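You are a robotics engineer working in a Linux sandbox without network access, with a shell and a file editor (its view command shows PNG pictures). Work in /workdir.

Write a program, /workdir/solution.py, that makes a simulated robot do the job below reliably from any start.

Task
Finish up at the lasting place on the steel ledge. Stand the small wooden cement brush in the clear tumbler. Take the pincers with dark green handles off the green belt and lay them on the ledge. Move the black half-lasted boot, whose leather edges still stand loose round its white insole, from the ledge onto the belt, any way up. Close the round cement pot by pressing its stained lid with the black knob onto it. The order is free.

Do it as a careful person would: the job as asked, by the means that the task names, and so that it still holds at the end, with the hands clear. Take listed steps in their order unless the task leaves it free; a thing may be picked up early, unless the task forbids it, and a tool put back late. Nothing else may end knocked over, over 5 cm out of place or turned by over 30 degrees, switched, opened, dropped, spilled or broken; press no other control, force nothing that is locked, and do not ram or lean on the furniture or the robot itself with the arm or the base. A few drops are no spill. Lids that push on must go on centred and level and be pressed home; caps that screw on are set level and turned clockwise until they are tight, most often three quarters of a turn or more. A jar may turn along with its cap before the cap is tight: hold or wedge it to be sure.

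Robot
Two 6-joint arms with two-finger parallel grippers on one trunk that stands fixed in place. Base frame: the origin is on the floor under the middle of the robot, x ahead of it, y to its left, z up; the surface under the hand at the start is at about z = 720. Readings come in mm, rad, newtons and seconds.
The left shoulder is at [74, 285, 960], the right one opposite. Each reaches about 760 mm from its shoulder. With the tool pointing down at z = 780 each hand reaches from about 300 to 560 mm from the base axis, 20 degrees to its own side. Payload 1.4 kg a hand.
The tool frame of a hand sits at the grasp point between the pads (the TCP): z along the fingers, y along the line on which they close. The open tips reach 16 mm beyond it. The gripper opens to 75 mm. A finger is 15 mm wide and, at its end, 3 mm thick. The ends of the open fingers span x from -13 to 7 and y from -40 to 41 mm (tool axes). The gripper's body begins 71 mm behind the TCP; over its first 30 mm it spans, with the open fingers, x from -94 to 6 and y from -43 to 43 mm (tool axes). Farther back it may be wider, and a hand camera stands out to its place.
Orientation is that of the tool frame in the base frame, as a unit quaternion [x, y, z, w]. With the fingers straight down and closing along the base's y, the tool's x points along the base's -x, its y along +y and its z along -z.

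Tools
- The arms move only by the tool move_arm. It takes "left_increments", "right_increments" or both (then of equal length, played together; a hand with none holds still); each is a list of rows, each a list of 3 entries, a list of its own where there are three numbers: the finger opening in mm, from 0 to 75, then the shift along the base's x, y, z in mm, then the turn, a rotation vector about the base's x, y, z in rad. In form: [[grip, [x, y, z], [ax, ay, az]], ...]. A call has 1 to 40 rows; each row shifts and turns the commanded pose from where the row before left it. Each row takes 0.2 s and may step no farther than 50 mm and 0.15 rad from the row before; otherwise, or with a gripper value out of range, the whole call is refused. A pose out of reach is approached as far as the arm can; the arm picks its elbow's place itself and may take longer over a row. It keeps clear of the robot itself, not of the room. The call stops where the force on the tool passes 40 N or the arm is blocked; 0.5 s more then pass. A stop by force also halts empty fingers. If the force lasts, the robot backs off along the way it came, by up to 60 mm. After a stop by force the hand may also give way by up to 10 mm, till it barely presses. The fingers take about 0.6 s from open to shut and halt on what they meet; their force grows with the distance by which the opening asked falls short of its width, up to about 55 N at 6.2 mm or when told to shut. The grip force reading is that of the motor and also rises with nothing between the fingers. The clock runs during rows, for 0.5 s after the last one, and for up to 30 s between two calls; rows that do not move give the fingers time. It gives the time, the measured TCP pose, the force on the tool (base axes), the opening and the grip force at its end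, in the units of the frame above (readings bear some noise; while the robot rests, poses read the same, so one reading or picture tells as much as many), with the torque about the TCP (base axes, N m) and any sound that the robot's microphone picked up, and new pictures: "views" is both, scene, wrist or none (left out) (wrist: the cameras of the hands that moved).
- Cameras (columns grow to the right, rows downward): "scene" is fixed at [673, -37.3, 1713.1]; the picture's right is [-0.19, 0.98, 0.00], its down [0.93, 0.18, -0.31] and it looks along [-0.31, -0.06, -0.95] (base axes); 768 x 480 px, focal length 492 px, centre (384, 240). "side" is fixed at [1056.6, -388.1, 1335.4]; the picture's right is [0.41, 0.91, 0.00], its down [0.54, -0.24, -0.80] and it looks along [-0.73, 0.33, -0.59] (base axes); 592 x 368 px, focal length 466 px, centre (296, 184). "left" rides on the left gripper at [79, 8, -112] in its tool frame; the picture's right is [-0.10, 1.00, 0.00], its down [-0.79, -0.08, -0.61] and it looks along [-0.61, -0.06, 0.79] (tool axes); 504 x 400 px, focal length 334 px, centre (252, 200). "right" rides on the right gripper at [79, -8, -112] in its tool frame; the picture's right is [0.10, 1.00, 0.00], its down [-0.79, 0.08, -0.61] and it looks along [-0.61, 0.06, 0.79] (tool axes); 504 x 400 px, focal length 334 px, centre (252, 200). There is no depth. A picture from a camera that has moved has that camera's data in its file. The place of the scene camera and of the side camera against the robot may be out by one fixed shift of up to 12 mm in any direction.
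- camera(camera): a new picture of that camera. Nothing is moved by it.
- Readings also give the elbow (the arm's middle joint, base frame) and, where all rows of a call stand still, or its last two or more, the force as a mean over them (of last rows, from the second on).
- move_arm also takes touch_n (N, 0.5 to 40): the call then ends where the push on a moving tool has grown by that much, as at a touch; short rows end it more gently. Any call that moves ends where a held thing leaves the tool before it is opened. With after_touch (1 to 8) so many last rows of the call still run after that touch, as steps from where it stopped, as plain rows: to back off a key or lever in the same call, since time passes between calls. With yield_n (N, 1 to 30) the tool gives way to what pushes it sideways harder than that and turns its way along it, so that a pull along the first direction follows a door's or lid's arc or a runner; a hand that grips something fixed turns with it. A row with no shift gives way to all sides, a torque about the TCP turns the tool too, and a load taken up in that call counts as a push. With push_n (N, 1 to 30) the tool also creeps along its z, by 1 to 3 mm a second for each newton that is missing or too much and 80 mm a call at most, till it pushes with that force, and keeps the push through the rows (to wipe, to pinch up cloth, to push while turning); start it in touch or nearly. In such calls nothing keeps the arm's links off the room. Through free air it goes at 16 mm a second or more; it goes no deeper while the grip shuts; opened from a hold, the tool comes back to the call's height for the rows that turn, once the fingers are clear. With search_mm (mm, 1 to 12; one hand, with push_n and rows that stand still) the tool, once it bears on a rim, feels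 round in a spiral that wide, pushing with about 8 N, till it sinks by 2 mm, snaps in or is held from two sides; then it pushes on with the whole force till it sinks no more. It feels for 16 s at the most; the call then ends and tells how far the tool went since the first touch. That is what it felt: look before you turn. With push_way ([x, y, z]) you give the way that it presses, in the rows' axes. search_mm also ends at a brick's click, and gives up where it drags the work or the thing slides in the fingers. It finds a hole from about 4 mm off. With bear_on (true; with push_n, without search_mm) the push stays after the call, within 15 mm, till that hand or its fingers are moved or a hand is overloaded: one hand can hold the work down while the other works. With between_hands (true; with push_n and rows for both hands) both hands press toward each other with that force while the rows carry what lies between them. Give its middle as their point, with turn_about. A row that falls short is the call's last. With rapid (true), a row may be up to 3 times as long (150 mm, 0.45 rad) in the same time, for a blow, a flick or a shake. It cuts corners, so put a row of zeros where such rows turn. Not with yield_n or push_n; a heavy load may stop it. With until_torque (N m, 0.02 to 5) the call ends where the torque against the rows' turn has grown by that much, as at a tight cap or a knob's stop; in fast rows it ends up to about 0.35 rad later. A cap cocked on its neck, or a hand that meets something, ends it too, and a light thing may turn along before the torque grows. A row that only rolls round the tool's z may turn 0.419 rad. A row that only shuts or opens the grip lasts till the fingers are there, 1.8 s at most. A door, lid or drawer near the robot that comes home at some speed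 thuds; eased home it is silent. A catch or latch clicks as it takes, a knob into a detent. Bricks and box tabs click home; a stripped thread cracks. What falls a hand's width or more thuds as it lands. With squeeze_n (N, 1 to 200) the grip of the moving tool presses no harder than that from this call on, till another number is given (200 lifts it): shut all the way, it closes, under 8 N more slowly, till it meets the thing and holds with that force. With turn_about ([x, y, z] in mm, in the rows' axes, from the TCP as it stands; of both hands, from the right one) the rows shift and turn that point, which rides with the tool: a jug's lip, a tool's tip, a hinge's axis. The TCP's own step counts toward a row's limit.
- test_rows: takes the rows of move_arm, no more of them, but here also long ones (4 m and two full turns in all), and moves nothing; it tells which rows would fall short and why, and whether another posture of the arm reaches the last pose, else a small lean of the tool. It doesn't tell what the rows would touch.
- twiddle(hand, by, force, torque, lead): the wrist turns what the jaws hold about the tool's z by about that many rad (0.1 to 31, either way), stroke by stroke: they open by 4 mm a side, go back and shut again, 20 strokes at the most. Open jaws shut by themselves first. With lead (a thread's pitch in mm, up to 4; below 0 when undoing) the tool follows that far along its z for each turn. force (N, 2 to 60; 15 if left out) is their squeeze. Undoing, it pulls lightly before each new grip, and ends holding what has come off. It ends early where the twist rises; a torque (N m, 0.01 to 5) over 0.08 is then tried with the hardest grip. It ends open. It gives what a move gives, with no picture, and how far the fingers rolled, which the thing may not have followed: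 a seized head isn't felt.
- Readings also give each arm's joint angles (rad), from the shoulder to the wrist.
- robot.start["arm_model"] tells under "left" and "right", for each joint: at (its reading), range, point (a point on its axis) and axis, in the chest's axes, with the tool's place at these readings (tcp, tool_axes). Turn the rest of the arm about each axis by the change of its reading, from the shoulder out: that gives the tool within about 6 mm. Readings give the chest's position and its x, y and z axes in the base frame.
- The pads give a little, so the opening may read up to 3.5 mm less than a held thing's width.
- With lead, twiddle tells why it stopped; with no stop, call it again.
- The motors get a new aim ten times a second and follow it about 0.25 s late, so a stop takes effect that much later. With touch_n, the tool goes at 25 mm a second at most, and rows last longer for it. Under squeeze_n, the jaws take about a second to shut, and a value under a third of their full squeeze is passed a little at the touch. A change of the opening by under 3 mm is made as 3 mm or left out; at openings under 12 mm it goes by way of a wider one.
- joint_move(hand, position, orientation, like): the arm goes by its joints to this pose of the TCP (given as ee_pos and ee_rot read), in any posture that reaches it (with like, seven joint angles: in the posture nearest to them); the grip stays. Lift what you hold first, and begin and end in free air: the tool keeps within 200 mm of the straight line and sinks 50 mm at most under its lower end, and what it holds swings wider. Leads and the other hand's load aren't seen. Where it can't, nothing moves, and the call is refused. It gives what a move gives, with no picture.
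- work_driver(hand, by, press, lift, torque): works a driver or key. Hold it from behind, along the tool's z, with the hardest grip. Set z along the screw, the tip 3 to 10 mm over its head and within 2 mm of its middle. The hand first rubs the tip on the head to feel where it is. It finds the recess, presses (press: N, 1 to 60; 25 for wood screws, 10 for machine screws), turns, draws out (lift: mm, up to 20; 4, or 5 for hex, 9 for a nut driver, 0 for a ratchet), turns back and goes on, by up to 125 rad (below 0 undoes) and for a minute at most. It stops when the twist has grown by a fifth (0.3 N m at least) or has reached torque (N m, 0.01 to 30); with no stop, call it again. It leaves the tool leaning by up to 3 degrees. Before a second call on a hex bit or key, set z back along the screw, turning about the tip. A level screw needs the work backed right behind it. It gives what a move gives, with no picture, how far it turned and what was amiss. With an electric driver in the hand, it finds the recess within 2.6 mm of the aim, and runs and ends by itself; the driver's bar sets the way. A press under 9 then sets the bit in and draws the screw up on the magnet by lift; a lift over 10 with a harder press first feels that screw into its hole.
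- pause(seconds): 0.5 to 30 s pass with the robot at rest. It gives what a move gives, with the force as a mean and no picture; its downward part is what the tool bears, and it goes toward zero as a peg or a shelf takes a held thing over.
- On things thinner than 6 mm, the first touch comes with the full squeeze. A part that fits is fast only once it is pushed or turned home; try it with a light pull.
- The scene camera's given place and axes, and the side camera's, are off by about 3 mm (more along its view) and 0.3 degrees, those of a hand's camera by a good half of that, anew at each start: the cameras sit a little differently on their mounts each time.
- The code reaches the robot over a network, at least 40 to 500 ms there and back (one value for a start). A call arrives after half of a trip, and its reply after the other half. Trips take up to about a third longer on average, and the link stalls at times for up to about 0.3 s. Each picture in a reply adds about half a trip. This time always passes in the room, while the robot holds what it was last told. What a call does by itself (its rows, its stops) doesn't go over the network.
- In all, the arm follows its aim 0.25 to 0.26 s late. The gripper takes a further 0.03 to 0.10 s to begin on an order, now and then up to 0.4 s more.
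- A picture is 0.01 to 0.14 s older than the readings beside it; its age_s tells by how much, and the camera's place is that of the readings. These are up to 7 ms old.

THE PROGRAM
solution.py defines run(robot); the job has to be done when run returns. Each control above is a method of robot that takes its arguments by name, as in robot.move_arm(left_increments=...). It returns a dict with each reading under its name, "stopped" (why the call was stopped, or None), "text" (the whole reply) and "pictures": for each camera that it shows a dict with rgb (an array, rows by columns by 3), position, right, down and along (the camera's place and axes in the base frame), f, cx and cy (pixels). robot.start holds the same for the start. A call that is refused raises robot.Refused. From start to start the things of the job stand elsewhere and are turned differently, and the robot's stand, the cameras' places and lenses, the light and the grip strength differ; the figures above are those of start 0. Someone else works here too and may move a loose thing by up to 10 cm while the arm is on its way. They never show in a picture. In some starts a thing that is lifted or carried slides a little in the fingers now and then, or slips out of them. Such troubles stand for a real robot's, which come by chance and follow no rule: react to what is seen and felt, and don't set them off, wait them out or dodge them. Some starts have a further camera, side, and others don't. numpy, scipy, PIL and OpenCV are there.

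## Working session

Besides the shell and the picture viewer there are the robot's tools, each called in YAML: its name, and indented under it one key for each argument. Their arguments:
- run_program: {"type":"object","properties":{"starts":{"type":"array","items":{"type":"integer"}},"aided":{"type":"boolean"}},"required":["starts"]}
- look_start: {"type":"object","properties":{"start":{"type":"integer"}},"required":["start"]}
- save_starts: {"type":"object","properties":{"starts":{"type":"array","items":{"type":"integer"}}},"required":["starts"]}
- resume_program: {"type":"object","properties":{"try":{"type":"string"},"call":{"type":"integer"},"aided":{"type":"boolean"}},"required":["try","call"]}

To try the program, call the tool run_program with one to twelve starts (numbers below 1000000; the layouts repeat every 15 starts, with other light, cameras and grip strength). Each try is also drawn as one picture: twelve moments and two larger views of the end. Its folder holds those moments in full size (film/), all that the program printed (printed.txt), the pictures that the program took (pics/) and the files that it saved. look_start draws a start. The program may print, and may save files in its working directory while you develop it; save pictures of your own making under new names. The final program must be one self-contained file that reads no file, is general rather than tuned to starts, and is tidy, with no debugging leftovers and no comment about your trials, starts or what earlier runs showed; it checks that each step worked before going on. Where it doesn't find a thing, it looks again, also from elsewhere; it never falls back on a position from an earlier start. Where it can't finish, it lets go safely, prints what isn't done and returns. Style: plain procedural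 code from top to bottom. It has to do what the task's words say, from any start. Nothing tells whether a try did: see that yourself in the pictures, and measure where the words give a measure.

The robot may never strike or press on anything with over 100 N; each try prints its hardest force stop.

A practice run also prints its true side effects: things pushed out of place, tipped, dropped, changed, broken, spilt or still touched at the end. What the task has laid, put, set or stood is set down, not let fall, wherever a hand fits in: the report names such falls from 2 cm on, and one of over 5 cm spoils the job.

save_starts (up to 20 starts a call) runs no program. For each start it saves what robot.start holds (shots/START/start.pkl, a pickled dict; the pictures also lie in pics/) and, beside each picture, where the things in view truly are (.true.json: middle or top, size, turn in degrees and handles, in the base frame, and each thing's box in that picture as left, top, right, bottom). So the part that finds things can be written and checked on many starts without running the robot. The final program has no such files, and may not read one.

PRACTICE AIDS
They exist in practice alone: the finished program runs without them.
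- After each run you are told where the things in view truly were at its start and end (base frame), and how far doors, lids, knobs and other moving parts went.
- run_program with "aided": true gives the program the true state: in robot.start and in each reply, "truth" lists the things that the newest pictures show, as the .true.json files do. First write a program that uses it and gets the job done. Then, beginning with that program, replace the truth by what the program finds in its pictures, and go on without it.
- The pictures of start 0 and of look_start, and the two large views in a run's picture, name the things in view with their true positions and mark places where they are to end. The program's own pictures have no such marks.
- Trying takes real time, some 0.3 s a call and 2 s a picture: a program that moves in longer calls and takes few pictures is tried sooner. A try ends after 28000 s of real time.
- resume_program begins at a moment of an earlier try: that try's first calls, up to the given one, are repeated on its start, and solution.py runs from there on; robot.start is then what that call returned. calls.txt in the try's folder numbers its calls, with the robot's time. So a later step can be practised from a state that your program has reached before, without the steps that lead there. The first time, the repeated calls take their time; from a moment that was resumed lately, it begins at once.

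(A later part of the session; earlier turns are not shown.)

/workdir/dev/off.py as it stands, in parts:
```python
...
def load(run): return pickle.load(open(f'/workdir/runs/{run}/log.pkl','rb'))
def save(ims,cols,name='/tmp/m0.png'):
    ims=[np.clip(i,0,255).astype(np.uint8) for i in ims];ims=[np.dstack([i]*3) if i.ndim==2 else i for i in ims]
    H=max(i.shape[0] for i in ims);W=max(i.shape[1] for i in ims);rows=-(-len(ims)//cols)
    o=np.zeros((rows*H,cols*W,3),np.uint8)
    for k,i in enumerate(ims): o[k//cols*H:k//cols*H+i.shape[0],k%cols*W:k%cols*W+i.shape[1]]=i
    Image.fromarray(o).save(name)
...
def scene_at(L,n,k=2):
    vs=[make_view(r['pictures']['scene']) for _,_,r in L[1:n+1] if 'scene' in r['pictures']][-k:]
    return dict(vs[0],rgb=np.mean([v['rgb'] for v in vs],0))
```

```bash
cd /workdir/dev; cat p1_core.py; cat p4_plan.py; cat dbg.py dump.py off.py mk.sh ed.py
```

```text
from itertools import product

import cv2
import numpy as np
from scipy.optimize import least_squares, minimize
from scipy.spatial.transform import Rotation

BELT_Z = 716.0
LEDGE_Z = 720.0
LEDGE_WIDTH = 223.0
POT_RIM_Z = 782.0
TUMBLER_RIM_Z = 812.0
TUMBLER_FLOOR_Z = 732.0
TRIES = 8
UP = np.array([0.0, 0.0, 1.0])
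DOWN = np.diag([-1.0, 1.0, -1.0])
JOINTS = [0, 1, 3, 4, 5, 6]
# Likely size of an arm's errors: joint zeros, tool turn, tool shift, base shift, sag of three joints, give at a stretch.
ERROR_SPREAD = np.r_[np.radians([0.7, 1, 2, 5, 2, 3]), np.radians([0.3] * 3), [2] * 3, [15] * 3,
                     np.radians([1, 1.5, 2]), 4, 6]

# Outlines from above, in mm: (stuff, stroke width or 0 for a polygon, points).
# The brush's x runs to its bristles, the boot's to its toe, the pincers' from their balance point to their jaws.
BRUSH = [("wood", 0, [(-85, -4.5), (37, -4.5), (37, 4.5), (-85, 4.5)]),
         ("steel", 0, [(37, -8), (57, -8), (57, 8), (37, 8)]),
         ("wood", 0, [(57, -9), (85, -9), (85, 9), (57, 9)])]
BOOT = [("bulk", 0, [(44, 0), (37, -14), (0, -19), (-198, -19), (-203, 10), (-191, 70), (-191, 124), (-76, 124),
                      (-82, 85), (-76, 62), (-62, 48), (-38, 33), (-10, 23), (33, 15)]),
        ("steel", 0, [(-12, -18), (-20, -38), (-168, -38), (-175, -18)])]
TOE = [(5, -22), (28, -19), (42, -13), (48, -1), (45, 9), (36, 16), (12, 21), (-10, 26), (-34, 34)]


def pincers_shape(spread, flip):
    """The pincers with their handles spread by an angle; flip -1 turns them over."""
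    parts = [("steel", 6, 1, [(-10, -5), (-55, -15)]), ("handle", 10, 1, [(-60, -16), (-108, -22), (-162, -21)]),
             ("steel", 9, 1, [(-168, -21), (-184, -20)]),
             ("steel", 6, -1, [(-10, 5), (-55, 15)]), ("handle", 10, -1, [(-60, 16), (-106, 21), (-158, 21)]),
             ("steel", 22, 0, [(0, 0), (22, 0)]), ("steel", 20, 0, [(26, -2), (44, -14)]),
             ("steel", 0, 0, [(-1, -12), (18, -15), (15, -37), (-4, -34)])]
    shape = []
    for stuff, width, side, points in parts:
        c, s = np.cos(side * spread / 2), np.sin(side * spread / 2)
        shape.append((stuff, width, np.array(points) @ [[c, s], [-s, c]] * [1, flip] + [62, 0]))
    return shape


SHAPES = {"brush": [BRUSH], "boot": [BOOT],
          "pincers": [pincers_shape(spread, flip) for spread in (0.0, 0.23) for flip in (1, -1)]}
RING_RADIUS = {"lid": 45.8, "pot": 40.5, "tumbler": 38.8}
POT_EDGES = [(38.8, 1), (41.6, 0)]
LID_EDGES = [(46.0, 0)]
LID_HEIGHT = 12.0  # of its flat top; the knob's head is centred KNOB_HEIGHT above that
KNOB_HEIGHT = 17.0
LID_SINK = 7.0  # how far its skirt goes down over the pot
# How high over the bench the point lies that stands for a thing's place.
PLACE_HEIGHT = {"lid": LID_HEIGHT, "brush": 4.5, "pincers": 10.0, "boot": 40.0}
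# From how far back along the fingers a thing is looked at, twice, before it is taken.
STANDOFFS = {"lid": (90, 35), "brush": (90, 35), "pincers": (90, 35), "boot": (125, 70)}
# The least and the most of a ring's inside that each kind of stuff may cover.
ENCLOSED = {"lid": {"brown": (0.1, 0.7), "black": (0.0, 0.4)}, "pot": {"black": (0.7, 1.0)},
            "tumbler": {"brown": (0.0, 0.35), "black": (0.0, 0.75)}}


# ---------------------------------------------------------------- geometry

def turn(vector):
    return cv2.Rodrigues(np.array(vector, float))[0]


def turn_of(matrix):
    return Rotation.from_matrix(matrix).as_rotvec()


def about_z(angle):
    return turn([0.0, 0.0, angle])


def heading(angle):
    return np.array([np.cos(angle), np.sin(angle), 0.0])


def wrap(angle):
    return (angle + np.pi) % (2 * np.pi) - np.pi


def attitude(yaw, out=0.0, side=0.0, roll=0.0):
    """Tool pointing down, rolled, then leaning to the left of and out along the heading yaw."""
    return about_z(yaw) @ turn([0, -out, 0]) @ turn([side, 0, 0]) @ about_z(roll) @ DOWN


# ---------------------------------------------------------------- arm model

def make_arm(start, hand):
    model = start["arm_model"][hand]
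    chest = np.array(start["chest position"])
    axes = np.array(model["axis"], float)[JOINTS]
    arm = {"hand": hand,
           "at": np.array(model["at"])[JOINTS],
           "range": np.array(model["range"])[JOINTS],
           "points": np.array(model["point"])[JOINTS] + chest,
           "axes": axes / np.linalg.norm(axes, axis=1)[:, None],
           "tcp": np.array(model["tcp"]) + chest,
           "tool": Rotation.from_matrix(np.array(model["tool_axes"]).T).as_matrix(),
           "error": np.zeros(len(ERROR_SPREAD)), "sightings": [], "grip": 75.0, "load": np.zeros((0, 3)),
           "snaps": 0, "adrift": False}
    take_readings(arm, start)
    arm["aim"] = arm["read"]
    return arm


def forward(arm, q, error=None):
    """TCP, tool axes, joint points and joint axes: as read, or with the errors as they truly are."""
    rot, shift, points, axes = np.eye(3), np.zeros(3), [], []
    if error is not None:
        lean = np.cumsum(q[1:4])
        levers = np.array([0.66, 0.63, 0.35]) * np.sin(lean - [0, 0.24, 0])
        q, shift = q + error[:6], error[12:15]
        q[1:4] += error[15:18] * np.cumsum(levers[::-1])[::-1]
    for point, axis, angle in zip(arm["points"], arm["axes"], q - arm["at"]):
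        points.append(rot @ point + shift)
        axes.append(rot @ axis)
        step = turn(axis * angle)
        shift = shift + rot @ (point - step @ point)
        rot = rot @ step
    tcp, tool = rot @ arm["tcp"] + shift, rot @ arm["tool"]
    if error is not None:
        give = (heading(q[0]) * (error[18] - 150 * error[3]) + UP * error[19]) * np.exp((0.5 - q[2]) / 0.45)
        tcp, tool = tcp + tool @ error[9:12] + give, tool @ turn(error[6:9])
    return tcp, tool, np.array(points), np.array(axes)


def inverse(arm, p, rot, q, error, margin=0.04):
    """Joint angles near q that reach the pose, or None."""
    low, high = arm["range"][:, 0] + margin, arm["range"][:, 1] - margin
    low[2], high[2] = 0.33 + 2.5 * margin, 2.68 - margin  # the elbow neither stretches nor folds all the way
    last = np.inf
    for i in range(40):
        p_now, rot_now, points, axes = forward(arm, q, error)
        miss = np.r_[p - p_now, 200 * cv2.Rodrigues(rot @ rot_now.T)[0].ravel()]
        size = np.linalg.norm(miss)
        if size < 0.05:
            return q
        if i > 6 and size > 0.98 * last:
            break
        last = size
        jac = np.c_[np.cross(axes, p_now - points), 200 * axes].T
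        step = np.linalg.solve(jac.T @ jac + 10 * np.eye(6), jac.T @ miss)
        q = np.clip(q + step * min(1.0, 0.5 / np.abs(step).max()), low, high)
    return None


def bearing_of(arm, point):
    """The direction in which a point lies from the arm's foot."""
    return np.arctan2(*(point - arm["points"][0])[1::-1])


def reach(arm, p, rot, margin=0.1):
    """Joint angles for a true pose, in the elbow-up posture, or None."""
    swing = bearing_of(arm, p - 240 * rot[:, 2] - 44 * rot[:, 0]) * arm["axes"][0, 2]
    return inverse(arm, np.array(p, float), rot, np.array([swing, 0.6, 1.5, 0.8, 1.57, 0.0]), arm["error"], margin)


def take_readings(arm, reply):
    hand = arm["hand"]
    arm["read"] = (np.array(reply[hand + "_ee_pos"]), Rotation.from_quat(reply[hand + "_ee_rot"]).as_matrix())
    rough = np.array(reply[hand + "_joint angles"])[JOINTS]
    fine = inverse(arm, *arm["read"], rough, None, -0.1)
    arm["q"] = rough if fine is None else fine
    arm["width"] = reply[hand + "_width"]
    arm["force"] = np.array(reply[hand + "_contact_force"])
    arm["snaps"] += "snap" in str(reply.get("heard"))


def where(arm):
    """The true TCP and tool axes."""
    return forward(arm, arm["q"], arm["error"])[:2]


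# ---------------------------------------------------------------- moving

class Trouble(Exception):
    """A step cannot go on as planned."""


def play(robot, arm, poses, may_stop=False, **options):
    """Run the commanded pose through the given poses (in the readings' terms), one a row."""
    rows, (p, rot) = [], arm["aim"]
    for p_next, rot_next in poses:
        shift, twist = p_next - p, turn_of(rot_next @ rot.T)
        parts = int(max(np.linalg.norm(shift) / 48, np.linalg.norm(twist) / 0.145)) + 1
        rows += [[float(arm["grip"]), (shift / parts).tolist(), (twist / parts).tolist()]] * parts
        p, rot = p_next, rot_next
    for first in range(0, len(rows), 40):
        reply = robot.move_arm(**{arm["hand"] + "_increments": rows[first:first + 40]}, **options)
        take_readings(arm, reply)
        if reply["stopped"]:
            break
    astray = np.linalg.norm(p - arm["read"][0]) > 60 or np.linalg.norm(turn_of(rot @ arm["read"][1].T)) > 0.2
    arm["aim"] = arm["read"] if reply["stopped"] or astray else (p, rot)
    arm["adrift"] = not reply["stopped"] and (astray or arm["adrift"])
    if reply["stopped"] and not may_stop:
        raise Trouble("the arm stopped: " + str(reply["stopped"]))
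    return reply


def line(arm, q, p, rot, step):
    """Joint angles along the straight way from q to a true pose, or None."""
    p0, rot0 = forward(arm, q, arm["error"])[:2]
    twist = turn_of(rot @ rot0.T)
    count = int(max(np.linalg.norm(p - p0), 280 * np.linalg.norm(twist)) / step) + 1
    path = []
    for share in np.arange(1, count + 1) / count:
        q = inverse(arm, p0 + share * (p - p0), turn(share * twist) @ rot0, q, arm["error"])
        if q is None:
            return None
        path.append(q)
    return path


def follow(robot, arm, path, keep_lead=False, **options):
    """Move through joint angles; keep_lead keeps the command's present lead over the reading."""
    lead, lead_rot = np.zeros(3), np.eye(3)
    if keep_lead:
        lead, lead_rot = arm["aim"][0] - arm["read"][0], arm["aim"][1] @ arm["read"][1].T
    poses = [forward(arm, q)[:2] for q in path]
    return play(robot, arm, [(p + lead, lead_rot @ rot) for p, rot in poses], **options)


def go(robot, arm, p, rot, step=15.0, keep_lead=True, **options):
    """Move straight to a true pose."""
    path = line(arm, arm["q"], np.array(p, float), rot, step)
    if path is None:
        raise Trouble("a pose is out of reach")
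    return follow(robot, arm, path, keep_lead, **options)


def settle(robot, arm, p, rot, within=1.0, tries=5):
    """In free air, work the joints' friction off until the tool rests at the pose."""
    for _ in range(tries):
        p_now, rot_now = where(arm)
        if np.linalg.norm(p - p_now) < within and np.linalg.norm(turn_of(rot @ rot_now.T)) < 0.012 * within:
            break
        go(robot, arm, p, rot)


def nudge(robot, arm, shift, rows=3, **options):
    """Shift the command, whether or not the tool can follow."""
    p, rot = arm["aim"]
    return play(robot, arm, [(p + np.multiply(shift, row / rows), rot) for row in range(1, rows + 1)], **options)


def touch_down(robot, arm, z):
    """Lead the tool down till it bears on the bench, which it should meet at the height z."""
    for _ in range(7):
        if where(arm)[0][2] < z - 7 or arm["force"][2] > 8:
            break
        nudge(robot, arm, -4 * UP, 2)


def grip(robot, arm, opening, rows=4):
    arm["grip"] = opening
    play(robot, arm, [arm["aim"]] * rows, may_stop=True)


# ---------------------------------------------------------------- keeping clear

MAP_GRID = (-60.0, -800.0, 4.0, 245, 330)
PLINTH_FRONT, PLINTH_TOP = 173.0, 870.0


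def outline(thing):
    """Points round a thing's footprint, at its middle height."""
    if "shape" in thing:
        flat = np.vstack([np.array(points) + width / 2 * corner
                          for _, width, points in thing["shape"] for corner in circle(4)[:, :2]])
        hull = cv2.convexHull(np.float32(flat))[:, 0]
        share = np.linspace(0, 1, 10, endpoint=False)[:, None, None]
        flat = (hull + share * (np.roll(hull, -1, 0) - hull)).reshape(-1, 2)
        return thing["at"] + np.c_[flat, np.zeros(len(flat))] @ about_z(thing["yaw"]).T
    return thing["at"] + thing["radius"] * circle(24)


def at_height(points, z):
    return np.c_[points[:, :2], np.full(len(points), z)]


def stamp(heights, points, top):
    """Raise the map to top within the hull of these points."""
    cells = np.int32(np.round((points[:, 1::-1] - MAP_GRID[1::-1]) / MAP_GRID[2]))
    np.maximum(heights, top * cv2.fillConvexPoly(np.zeros_like(heights), cv2.convexHull(cells), 1), out=heights)


def map_strangers(view, edge, things):
    """A height map of the bench, the robot's plinth and shoulders, and all else that is not one of the known things."""
    rest = dict(view)
    for thing in things.values():
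        points = np.vstack([outline(thing) + 14 * corner for corner in circle(8)])
        hide(rest, np.vstack([at_height(points, BELT_Z), at_height(points, thing["top"])]))
    strange = (evidence(view, edge)["strange"] > 0.65) & rest["clear"]
    points = grid_points(MAP_GRID, 0)
    heights = np.float32(floor_at(edge, points))
    for z in (LEDGE_Z, LEDGE_Z + 35):
        blobs = cv2.morphologyEx(np.uint8(flatten(view, strange, MAP_GRID, z) > 0.5), cv2.MORPH_OPEN, np.ones((4, 4)))
        _, labels, stats, _ = cv2.connectedComponentsWithStats(blobs)
        tall = np.where(points[..., 1] > 280, 850, 812)
        heights = np.maximum(heights, np.where(stats[labels, cv2.CC_STAT_AREA] > 200, tall, 750) * blobs)
    heights[points[..., 0] < PLINTH_FRONT - 20] = PLINTH_TOP
    heights[np.hypot(points[..., 0] - 60, np.abs(points[..., 1]) - 300) < 80] = 1100
    return np.float32(heights)


def height_map(site, without=None, margin=10):
    """The bench with everything on it but one thing, all grown sideways by a margin."""
    heights = site["strangers"].copy()
    for name, thing in site["things"].items():
        if name != without:
            stamp(heights, outline(thing), thing["top"])
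    return cv2.dilate(heights, cv2.getStructuringElement(cv2.MORPH_ELLIPSE, (2 * int(margin / MAP_GRID[2]) + 1,) * 2))


def height_under(heights, points):
    cells = np.int32(np.round((points[..., :2] - MAP_GRID[:2]) / MAP_GRID[2]))
    cells = np.clip(cells, 0, np.array(heights.shape) - 1)
    return heights[cells[..., 0], cells[..., 1]]


def hand_points(opening):
    """Points on the hand, in tool axes; the very tips, which may touch the bench, are left out."""
    fingers = [(x, side * (opening / 2 + y), 9 - 80 * t) for t in np.linspace(0, 1, 7) for side in (1, -1)
               for x in (4, -13 - 47 * t) for y in (0, 3 + 27 * t)]
    body = product(np.linspace(-94, 6, 6), np.linspace(-48, 48, 5), (-71, -110, -170, -240))
    camera = product((55, 80, 105), (-35, -8, 20), (-90, -115, -140))
    return np.array([*fingers, *body, *camera])


def clearance(arm, q, heights, points):
    """The least height of the tool's points over the map; far below 0 where the arm nears the robot's own body."""
    p, rot, joints, _ = forward(arm, q, arm["error"])
    if np.linalg.norm(np.linspace(joints[2], joints[4], 6)[:, :2], axis=1).min() < 110:
        return -100.0
    if p[0] < 400:
        p_read, rot_read = forward(arm, q)[:2]
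        if np.any(np.all((p_read + points @ rot_read.T)[:, ::2] < [PLINTH_FRONT, PLINTH_TOP], axis=1)):
            return -100.0
    points = p + points @ rot.T
    return np.min(points[:, 2] - height_under(heights, points))


def feasible(arm, poses, heights, opening, margin=0.1):
    """Whether the arm reaches all these poses, its joints a margin from their ends, with the hand clear of the map."""
    points = hand_points(opening)
    for p, rot in poses:
        q = reach(arm, p, rot, margin)
        if q is None or clearance(arm, q, heights, points) < 0:
            return False
    return True


def route(arm, start, goal, heights, step):
    """The lowest joint path from start to goal that keeps hand and load clear, and how high it arches (rad)."""
    points = np.vstack([hand_points(max(arm["width"], arm["grip"])), arm["load"]])
    ends = [clearance(arm, q, heights, points) for q in (start, goal)]
    length = np.abs((goal - start) * [500, 450, 400, 280, 280, 200]).max()
    for arch in (0.0, 0.05, 0.1, 0.16, 0.24, 0.35, 0.5, 0.7):
        shares = np.linspace(0, 1, int((length + 900 * arch) / step) + 3)[1:]
        rise = np.clip(np.minimum(shares, 1 - shares) * (2 + length / (450 * arch + 1)), 0, 1) if arch else 0 * shares
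        along = np.clip(shares * (1 + 0.8 * arch) - 0.4 * arch, 0, 1)
        path = start + along[:, None] * (goal - start) + arch * rise[:, None] * [0, -1, 0, 1, 0, 0]
        path[:-1] = np.clip(path[:-1], arm["range"][:, 0] + 0.04, arm["range"][:, 1] - 0.04)
        needs = np.minimum(15, np.minimum(ends[0] + 300 * shares, ends[1] + 300 * (1 - shares)) - 8)
        if all(clearance(arm, q, heights, points) > need for q, need in zip(path, needs)):
            return path, arch
    return None, np.inf


def travel(robot, arm, p, rot, heights):
    """Go to a true pose by a clear way; where there is none, by one that begins higher up."""
    goal, (p_now, rot_now) = reach(arm, p, rot, 0.05), where(arm)
    for rise in (0, 40, 80) if goal is not None else ():
        climb = line(arm, arm["q"], p_now + rise * UP, rot_now, 15) if rise else []
        if climb is not None:
            path = route(arm, [arm["q"], *climb][-1], goal, heights, 22.0 if len(arm["load"]) else 36.0)[0]
            if path is not None:
                return follow(robot, arm, [*climb, *path])
    raise Trouble("there is no clear way")


import pickle,traceback
np.set_printoptions(suppress=True,precision=1,linewidth=200)
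TRIES=6
class Rec:
    def __init__(s,robot): s.robot=robot;s.start=robot.start;s.Refused=robot.Refused;s.log=[('start',{},robot.start)];s.T={};s.notes=open('notes.txt','w')
    def __getattr__(s,n):
        def f(**k):
            r=getattr(s.robot,n)(**k);s.log.append((n,k,r))
            for t in r.get('truth') or []: s.T[t['name']]=t
            return r
        return f
TN={'lid':'cement pot lid','pot':'cement pot','tumbler':'tumbler','brush':'cement brush','pincers':'lasting pincers','boot':'half-lasted boot'}
def probe(tag,robot,site,x):
    if robot is None: print(len(REC.log)-1,tag,file=REC.notes,flush=True);return
    arm=site['arm'];p,R=where(arm);o=f"{len(robot.log)-1} {tag} p{p} F{arm['force'][2]:.0f} w{arm['width']} s{arm['snaps']}"
    if tag=='survey': o=f"{len(robot.log)-1} t{[r['time'] for n,k,r in robot.log if 'time' in r][-1]} survey "+' '.join(f"{n[:3]}{t['at'][:2].round().astype(int).tolist()}{t['score']:.2f}" for n,t in site['things'].items())
    elif 'truth' in robot.start and not (tag.startswith('gap') or tag=='inside'):
        robot.camera(camera='scene');robot.camera(camera='right');h=site['held']['name'] if site['held'] else 'brush';t=robot.T[TN[h]];c=np.array(t['centre'])
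        if h in('lid','brush'): c[:2]-=robot.T[TN['pot' if h=='lid' else 'tumbler']]['centre'][:2]
        o+=f" true{c} tilt{t['tilt']}"
    elif isinstance(x,dict):
        n='pot' if tag[0]=='g' else 'tumbler';t=site['things'][n];f=find_round(x,site['edge'],n,t['at'],25,t['at'][2]);o+=f" {n} d{(f['at']-t['at'])[:2]} {f['score']:.2f}/{f['seen']:.2f}"
    print(o,file=robot.notes,flush=True)
    pickle.dump(site,open(f'site{len(robot.log)-1}.pkl','wb')) if tag=='survey' else 0
_run=run
def run(robot):
    global REC
    REC=robot=Rec(robot)
    try: _run(robot)
    finally: pickle.dump(robot.log,open('log.pkl','wb'))
exec(open('/workdir/dev/off.py').read())
def dump(r,a,b):
    L=load(r);S=sites(r);arm=([s for n,s in S if n>b] or [S[-1][1]])[0]['arm'];print('--',r)
    for i in range(a,b+1):
        n,k,rp=L[i]
        if 'time' in rp and n!='pause':
            take_readings(arm,rp);p,R=where(arm);rows=k.get('right_increments',[[0]])
            tips=(p+np.array([(x,y*(arm['width']/2+2),16) for x in (-13,2) for y in (1,-1)])@R.T)[:,2]
            print(i,f'{len(rows)}r g{rows[-1][0]:.0f}',p.round(),f'tip{tips.min():.1f}/{tips.max():.1f} w{arm["width"]}','F',arm['force'].round(),(rp['stopped'] or '')[14:70],rp.get('heard') or '')
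if __name__=='__main__':
    a=sys.argv[1:]
    while a: dump(a[0],int(a[1]),int(a[2]));a=a[3:]
import pickle,time,json,sys,glob
from PIL import Image
import os
for _f in sorted(glob.glob('/workdir/dev/p[0-9]_*.py')): exec(compile(open(_f).read(),_f,'exec'))
np.set_printoptions(suppress=True,precision=1,linewidth=200)
def probe(*a): pass
def load(run): return pickle.load(open(f'/workdir/runs/{run}/log.pkl','rb'))
def save(ims,cols,name='/tmp/m0.png'):
    ims=[np.clip(i,0,255).astype(np.uint8) for i in ims];ims=[np.dstack([i]*3) if i.ndim==2 else i for i in ims]
    H=max(i.shape[0] for i in ims);W=max(i.shape[1] for i in ims);rows=-(-len(ims)//cols)
    o=np.zeros((rows*H,cols*W,3),np.uint8)
    for k,i in enumerate(ims): o[k//cols*H:k//cols*H+i.shape[0],k%cols*W:k%cols*W+i.shape[1]]=i
    Image.fromarray(o).save(name)
def replay(run,nscene=3,verbose=False):
    L=load(run)
    scs=[make_view(r['pictures']['scene']) for n,k,r in L[1:] if 'scene' in r['pictures']][:nscene]
    sc=dict(scs[0],rgb=np.mean([v['rgb'] for v in scs],0));chart=belt_grain(sc)
    arm=make_arm(L[0][2],'right');views=[]
    for i,(n,k,r) in enumerate(L):
        if 'time' in r: take_readings(arm,r)
        if i and 'right' in r['pictures']:
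            view=hand_view(type('R',(),{'camera':staticmethod(lambda camera:r)}),arm)
            f=sight_belt(arm,view,chart)
            view.update(ok=bool(f),i=i,q=arm['q'],width=arm['width']);views.append(view)
    for v in views:
        if not v['ok']: arm['q']=v['q'];place_view(v,arm)
    return L,sc,chart,arm,views
def data():
    D=pickle.load(open('/tmp/data.pkl','rb'))
    for d in D.values():
        for v in d['views']: v['rgb']=np.float32(v['rgb'])
    return D
def small(im,f): return cv2.resize(np.float32(im),None,fx=f,fy=f,interpolation=cv2.INTER_AREA)
def hv(L,i,arm):
    take_readings(arm,L[i-1][2]);r=L[i][2]
    v=hand_view(type('R',(),{'camera':staticmethod(lambda camera:r)}),arm);v['T']={t['name']:t for t in r.get('truth') or []};return v
def lsite(run,n=None):
    f=sorted(glob.glob(f'/workdir/runs/{run}/site*.pkl'),key=lambda s:int(s.split('site')[-1][:-4]))
    return pickle.load(open(f[n or 0],'rb'))
def sites(run):
    ns=sorted(int(s.split('site')[-1][:-4]) for s in glob.glob(f'/workdir/runs/{run}/site*.pkl'))
    return [(n,pickle.load(open(f'/workdir/runs/{run}/site{n}.pkl','rb'))) for n in ns]
def scene_at(L,n,k=2):
    vs=[make_view(r['pictures']['scene']) for _,_,r in L[1:n+1] if 'scene' in r['pictures']][-k:]
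    return dict(vs[0],rgb=np.mean([v['rgb'] for v in vs],0))
cd /workdir/dev
if [ "$1" = final ]; then cat p[0-9]_*.py | grep -v '^ *probe(' > ../solution.py; else cat p[0-9]_*.py dbg.py $1 > ../solution.py; fi
python -m py_compile ../solution.py
def sub(f,a,b,n=1):
    s=open(f).read();assert s.count(a)>=1,(f,a);open(f,'w').write(s.replace(a,b,n))
def between(f,a,b,new):
    s=open(f).read();i=s.index(a);j=s.index(b,i) if b else len(s);open(f,'w').write(s[:i]+new+s[j:])
```

```bash
cd /workdir/runs/028_start167; ls; ls film pics | head -80; cat printed.txt | head -60
```

```text
calls.txt
film
film.png
log.pkl
notes.txt
pics
printed.txt
site128.pkl
site159.pkl
site194.pkl
site226.pkl
site251.pkl
site280.pkl
site284.pkl
site288.pkl
site292.pkl
site296.pkl
site300.pkl
site304.pkl
site329.pkl
site355.pkl
site38.pkl
site388.pkl
site412.pkl
site446.pkl
site478.pkl
site503.pkl
site531.pkl
site535.pkl
site539.pkl
site543.pkl
site547.pkl
site551.pkl
site555.pkl
site92.pkl
solution.py
film:
00_0s.png
01_173s.png
02_359s.png
03_506s.png
04_602s.png
05_715s.png
06_781s.png
07_845s.png
08_933s.png
09_950s.png
10_961s.png
11_967s.png

pics:
000_left.json
000_left.png
000_right.json
000_right.png
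000_scene.json
000_scene.png
000_side.json
000_side.png
004_scene.json
004_scene.png
005_scene.json
005_scene.png
006_scene.json
006_scene.png
010_right.json
010_right.png
014_right.json
014_right.png
017_right.json
017_right.png
021_right.json
021_right.png
024_right.json
024_right.png
028_right.json
028_right.png
032_right.json
032_right.png
035_right.json
035_right.png
039_right.json
039_right.png
042_right.json
042_right.png
045_scene.json
045_scene.png
046_scene.json
046_scene.png
050_right.json
050_right.png
054_right.json
054_right.png
059_right.json
059_right.png
070_right.json
070_right.png
075_right.json
075_right.png
081_right.json
081_right.png
107_right.json
107_right.png
110_scene.json
110_scene.png
111_scene.json
111_scene.png
115_right.json
115_right.png
119_right.json
119_right.png
124_right.json
124_right.png
142_scene.json
142_scene.png
143_scene.json
Trouble in standing the brush in the tumbler: the tumbler has moved
Trouble in standing the brush in the tumbler: the tumbler has moved
Trouble in standing the brush in the tumbler: the tumbler has moved
Trouble in standing the brush in the tumbler: the tumbler has moved
Trouble in standing the brush in the tumbler: the arm stopped: stopped in row 8 (right hand): the held thing left the tool; the commanded pose is now the measured one
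Trouble in standing the brush in the tumbler: the tumbler has moved
Trouble in moving the boot onto the belt: there is no room for the boot on the belt
Trouble in moving the boot onto the belt: there is no room for the boot on the belt
Trouble in moving the boot onto the belt: there is no room for the boot on the belt
Trouble in moving the boot onto the belt: there is no room for the boot on the belt
Trouble in moving the boot onto the belt: there is no room for the boot on the belt
Trouble in moving the boot onto the belt: there is no room for the boot on the belt
Trouble in standing the brush in the tumbler: the tumbler has moved
Trouble in standing the brush in the tumbler: the arm stopped: stopped in row 14 (right hand): the held thing left the tool; the commanded pose is now the measured one
Trouble in standing the brush in the tumbler: the tumbler has moved
Trouble in standing the brush in the tumbler: the tumbler has moved
Trouble in standing the brush in the tumbler: the arm stopped: stopped in row 7 (right hand): the held thing left the tool; the commanded pose is now the measured one
Trouble in standing the brush in the tumbler: the arm stopped: stopped in row 5 (right hand): the held thing left the tool; the commanded pose is now the measured one
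Trouble in moving the boot onto the belt: there is no room for the boot on the belt
Trouble in moving the boot onto the belt: there is no room for the boot on the belt
Trouble in moving the boot onto the belt: there is no room for the boot on the belt
Trouble in moving the boot onto the belt: there is no room for the boot on the belt
Trouble in moving the boot onto the belt: there is no room for the boot on the belt
Trouble in moving the boot onto the belt: there is no room for the boot on the belt
Not done: standing the brush in the tumbler; moving the boot onto the belt
```

```bash
cd /workdir/dev; cat > /tmp/a.py <<'E'
exec(open('/workdir/dev/off.py').read())
L=load('028_start167')
ims=[]
for i in range(92,135):
    r=L[i][2]
    if 'scene' in r['pictures']: print(i,'scene')
    if 'right' in r['pictures']: print(i,'right')
def sc(i): return L[i][2]['pictures']['scene']['rgb']
a=scene_at(L,92)['rgb'];b=scene_at(L,119)['rgb']
save([cv2.resize(np.float32(x[60:300,300:620]),None,fx=2.5,fy=2.5,interpolation=cv2.INTER_CUBIC) for x in (a,b)],2)
E
python /tmp/a.py; python dump.py 028_start167 100 125 028_start163 106 118 028_start163 132 143 028_start163 158 170
```

```text
92 scene
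95 right
98 right
103 right
118 scene
119 scene
127 scene
128 scene
131 right
134 right
-- 028_start167
100 1r g28 [ 446. -377.  761.] tip740.4/748.6 w28.3 F [-2.  0.  1.]  
101 1r g28 [ 446. -376.  761.] tip740.6/748.8 w28.3 F [ 1. -1. -1.]  
104 3r g28 [ 451. -367.  749.] tip728.7/736.8 w28.3 F [ 0. -1.  2.]  
105 1r g28 [ 447. -362.  742.] tip721.7/729.6 w28.3 F [-6.  4.  3.]  
106 1r g28 [ 449. -363.  744.] tip723.2/731.1 w28.3 F [-3.  2. -0.]  
107 3r g28 [ 450. -359.  735.] tip715.0/722.9 w28.3 F [ 2. -2.  0.]  
108 2r g28 [ 450. -359.  735.] tip714.4/722.3 w28.3 F [-2.  0.  3.]  
109 2r g28 [ 450. -359.  735.] tip714.1/722.0 w28.3 F [-5.  1.  6.]  
110 2r g28 [ 450. -359.  734.] tip713.6/721.6 w28.3 F [-4.  1.  6.]  
111 2r g28 [ 450. -360.  734.] tip713.4/721.4 w28.3 F [-2. -2.  7.]  
112 2r g28 [ 451. -360.  733.] tip712.9/721.1 w28.5 F [-0. -3.  8.]  
113 2r g28 [ 451. -360.  733.] tip712.5/720.7 w28.5 F [-4. -2. 10.]  
114 6r g0 [ 451. -359.  733.] tip712.5/720.8 w7.7 F [-4. -0.  9.]  
115 8r g0 [ 450. -359.  777.] tip756.3/764.8 w7.7 F [ 2. -2. -2.]  
116 1r g0 [ 452. -360.  785.] tip764.1/772.5 w7.7 F [ 4. -3. -2.]  
117 36r g0 [348.  21. 983.] tip969.9/980.7 w7.8 F [-0. -1.  2.]  
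120 36r g0 [ 449. -359.  780.] tip759.3/767.5 w7.8 F [-5.  3.  3.]  
121 7r g0 [ 452. -360.  743.] tip722.6/731.0 w7.8 F [-3.  3.  3.]  
122 5r g0 [ 452. -360.  735.] tip714.6/722.9 w7.8 F [-5.  2.  4.]  
123 4r g28 [ 454. -360.  735.] tip713.9/722.7 w27.8 F [-4.  3.  4.]  
124 8r g28 [ 449. -406.  803.] tip782.4/791.0 w27.8 F [-1.  2. -2.]  
125 5r g28 [ 451. -434.  847.] tip826.1/834.8 w27.8 F [-9.  9.  0.]  
-- 028_start163
106 3r g28 [ 449. -418.  750.] tip729.7/736.4 w28.1 F [-1. -1.  2.]  
107 1r g28 [ 446. -417.  743.] tip723.4/730.0 w28.1 F [1. 0. 2.]  
108 3r g28 [ 445. -415.  735.] tip714.6/721.3 w28.1 F [-3. -1.  3.]  
109 2r g28 [ 445. -415.  734.] tip714.2/720.9 w28.1 F [-2. -0.  5.]  
110 2r g28 [ 446. -415.  734.] tip714.1/720.8 w28.1 F [-2. -1.  5.]  
111 2r g28 [ 446. -415.  734.] tip713.9/720.6 w28.3 F [-6.  1.  8.]  
112 6r g0 [ 444. -415.  734.] tip713.7/720.4 w7.7 F [-3.  0.  7.]  
113 8r g0 [ 441. -413.  774.] tip753.8/760.6 w0.0 F [-1. -0.  0.]  8 (right hand): the held thing left the tool; the comma 
114 4r g28 [ 441. -414.  774.] tip753.5/760.9 w28.1 F [-0.  0.  1.]  
115 8r g28 [ 441. -450.  848.] tip827.4/835.4 w28.1 F [-2.  2. -2.]  
116 11r g28 [ 203. -559.  980.] tip963.6/963.9 w28.1 F [ 3. -4.  1.]  
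-- 028_start163
132 3r g28 [ 442. -417.  735.] tip714.8/722.6 w28.1 F [ 2. -2.  1.]  
133 2r g28 [ 442. -417.  735.] tip714.4/722.2 w28.1 F [-4.  2.  5.]  
134 2r g28 [ 442. -417.  735.] tip714.2/722.1 w28.1 F [-4.  2.  6.]  
135 2r g28 [ 442. -417.  734.] tip714.0/722.0 w28.1 F [-4.  1.  7.]  
136 2r g28 [ 442. -418.  734.] tip713.3/721.4 w28.1 F [-4.  1.  8.]  
137 2r g28 [ 443. -418.  733.] tip712.7/721.0 w28.1 F [-5. -0. 10.]  
138 6r g0 [ 443. -416.  733.] tip712.7/721.0 w7.7 F [-5.  0.  9.]  
139 8r g0 [ 443. -415.  767.] tip746.7/755.0 w0.0 F [-1.  0. -0.]  7 (right hand): the held thing left the tool; the comma 
140 4r g28 [ 443. -415.  767.] tip746.8/755.2 w28.1 F [-1.  0.  0.]  
141 8r g28 [ 441. -414.  851.] tip830.2/839.1 w28.1 F [ 1. -2. -4.]  
142 10r g28 [ 204. -559.  979.] tip962.9/963.0 w28.1 F [ 3. -4.  1.]  
-- 028_start163
158 3r g28 [ 444. -416.  736.] tip715.2/723.2 w28.1 F [ 1. -1.  1.]  
159 2r g28 [ 444. -416.  735.] tip714.4/722.4 w28.1 F [-0. -2.  3.]  
160 2r g28 [ 444. -416.  735.] tip714.2/722.0 w28.1 F [-5.  2.  6.]  
161 2r g28 [ 444. -416.  734.] tip714.0/721.9 w28.1 F [-5.  1.  6.]  
162 2r g28 [ 445. -416.  734.] tip713.5/721.5 w28.1 F [-4.  0.  7.]  
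163 2r g28 [ 445. -417.  734.] tip713.1/721.2 w28.1 F [-4. -2.  8.]  
164 6r g0 [ 442. -416.  733.] tip712.9/721.0 w7.7 F [-3. -0.  8.]  
165 8r g0 [ 441. -414.  777.] tip756.3/764.5 w7.4 F [ 2. -2. -3.]  
166 1r g0 [ 442. -415.  783.] tip762.5/770.8 w7.4 F [-5.  3. -1.]  
167 40r g0 [ 266.   66. 1010.] tip996.2/1007.3 w7.7 F [4. 5. 2.]  
168 5r g0 [252. 118. 986.] tip973.9/984.8 w7.7 F [-1. -4.  0.]  
169 1r g0 [253. 121. 981.] tip968.5/979.4 w7.7 F [1. 0. 2.]  
```

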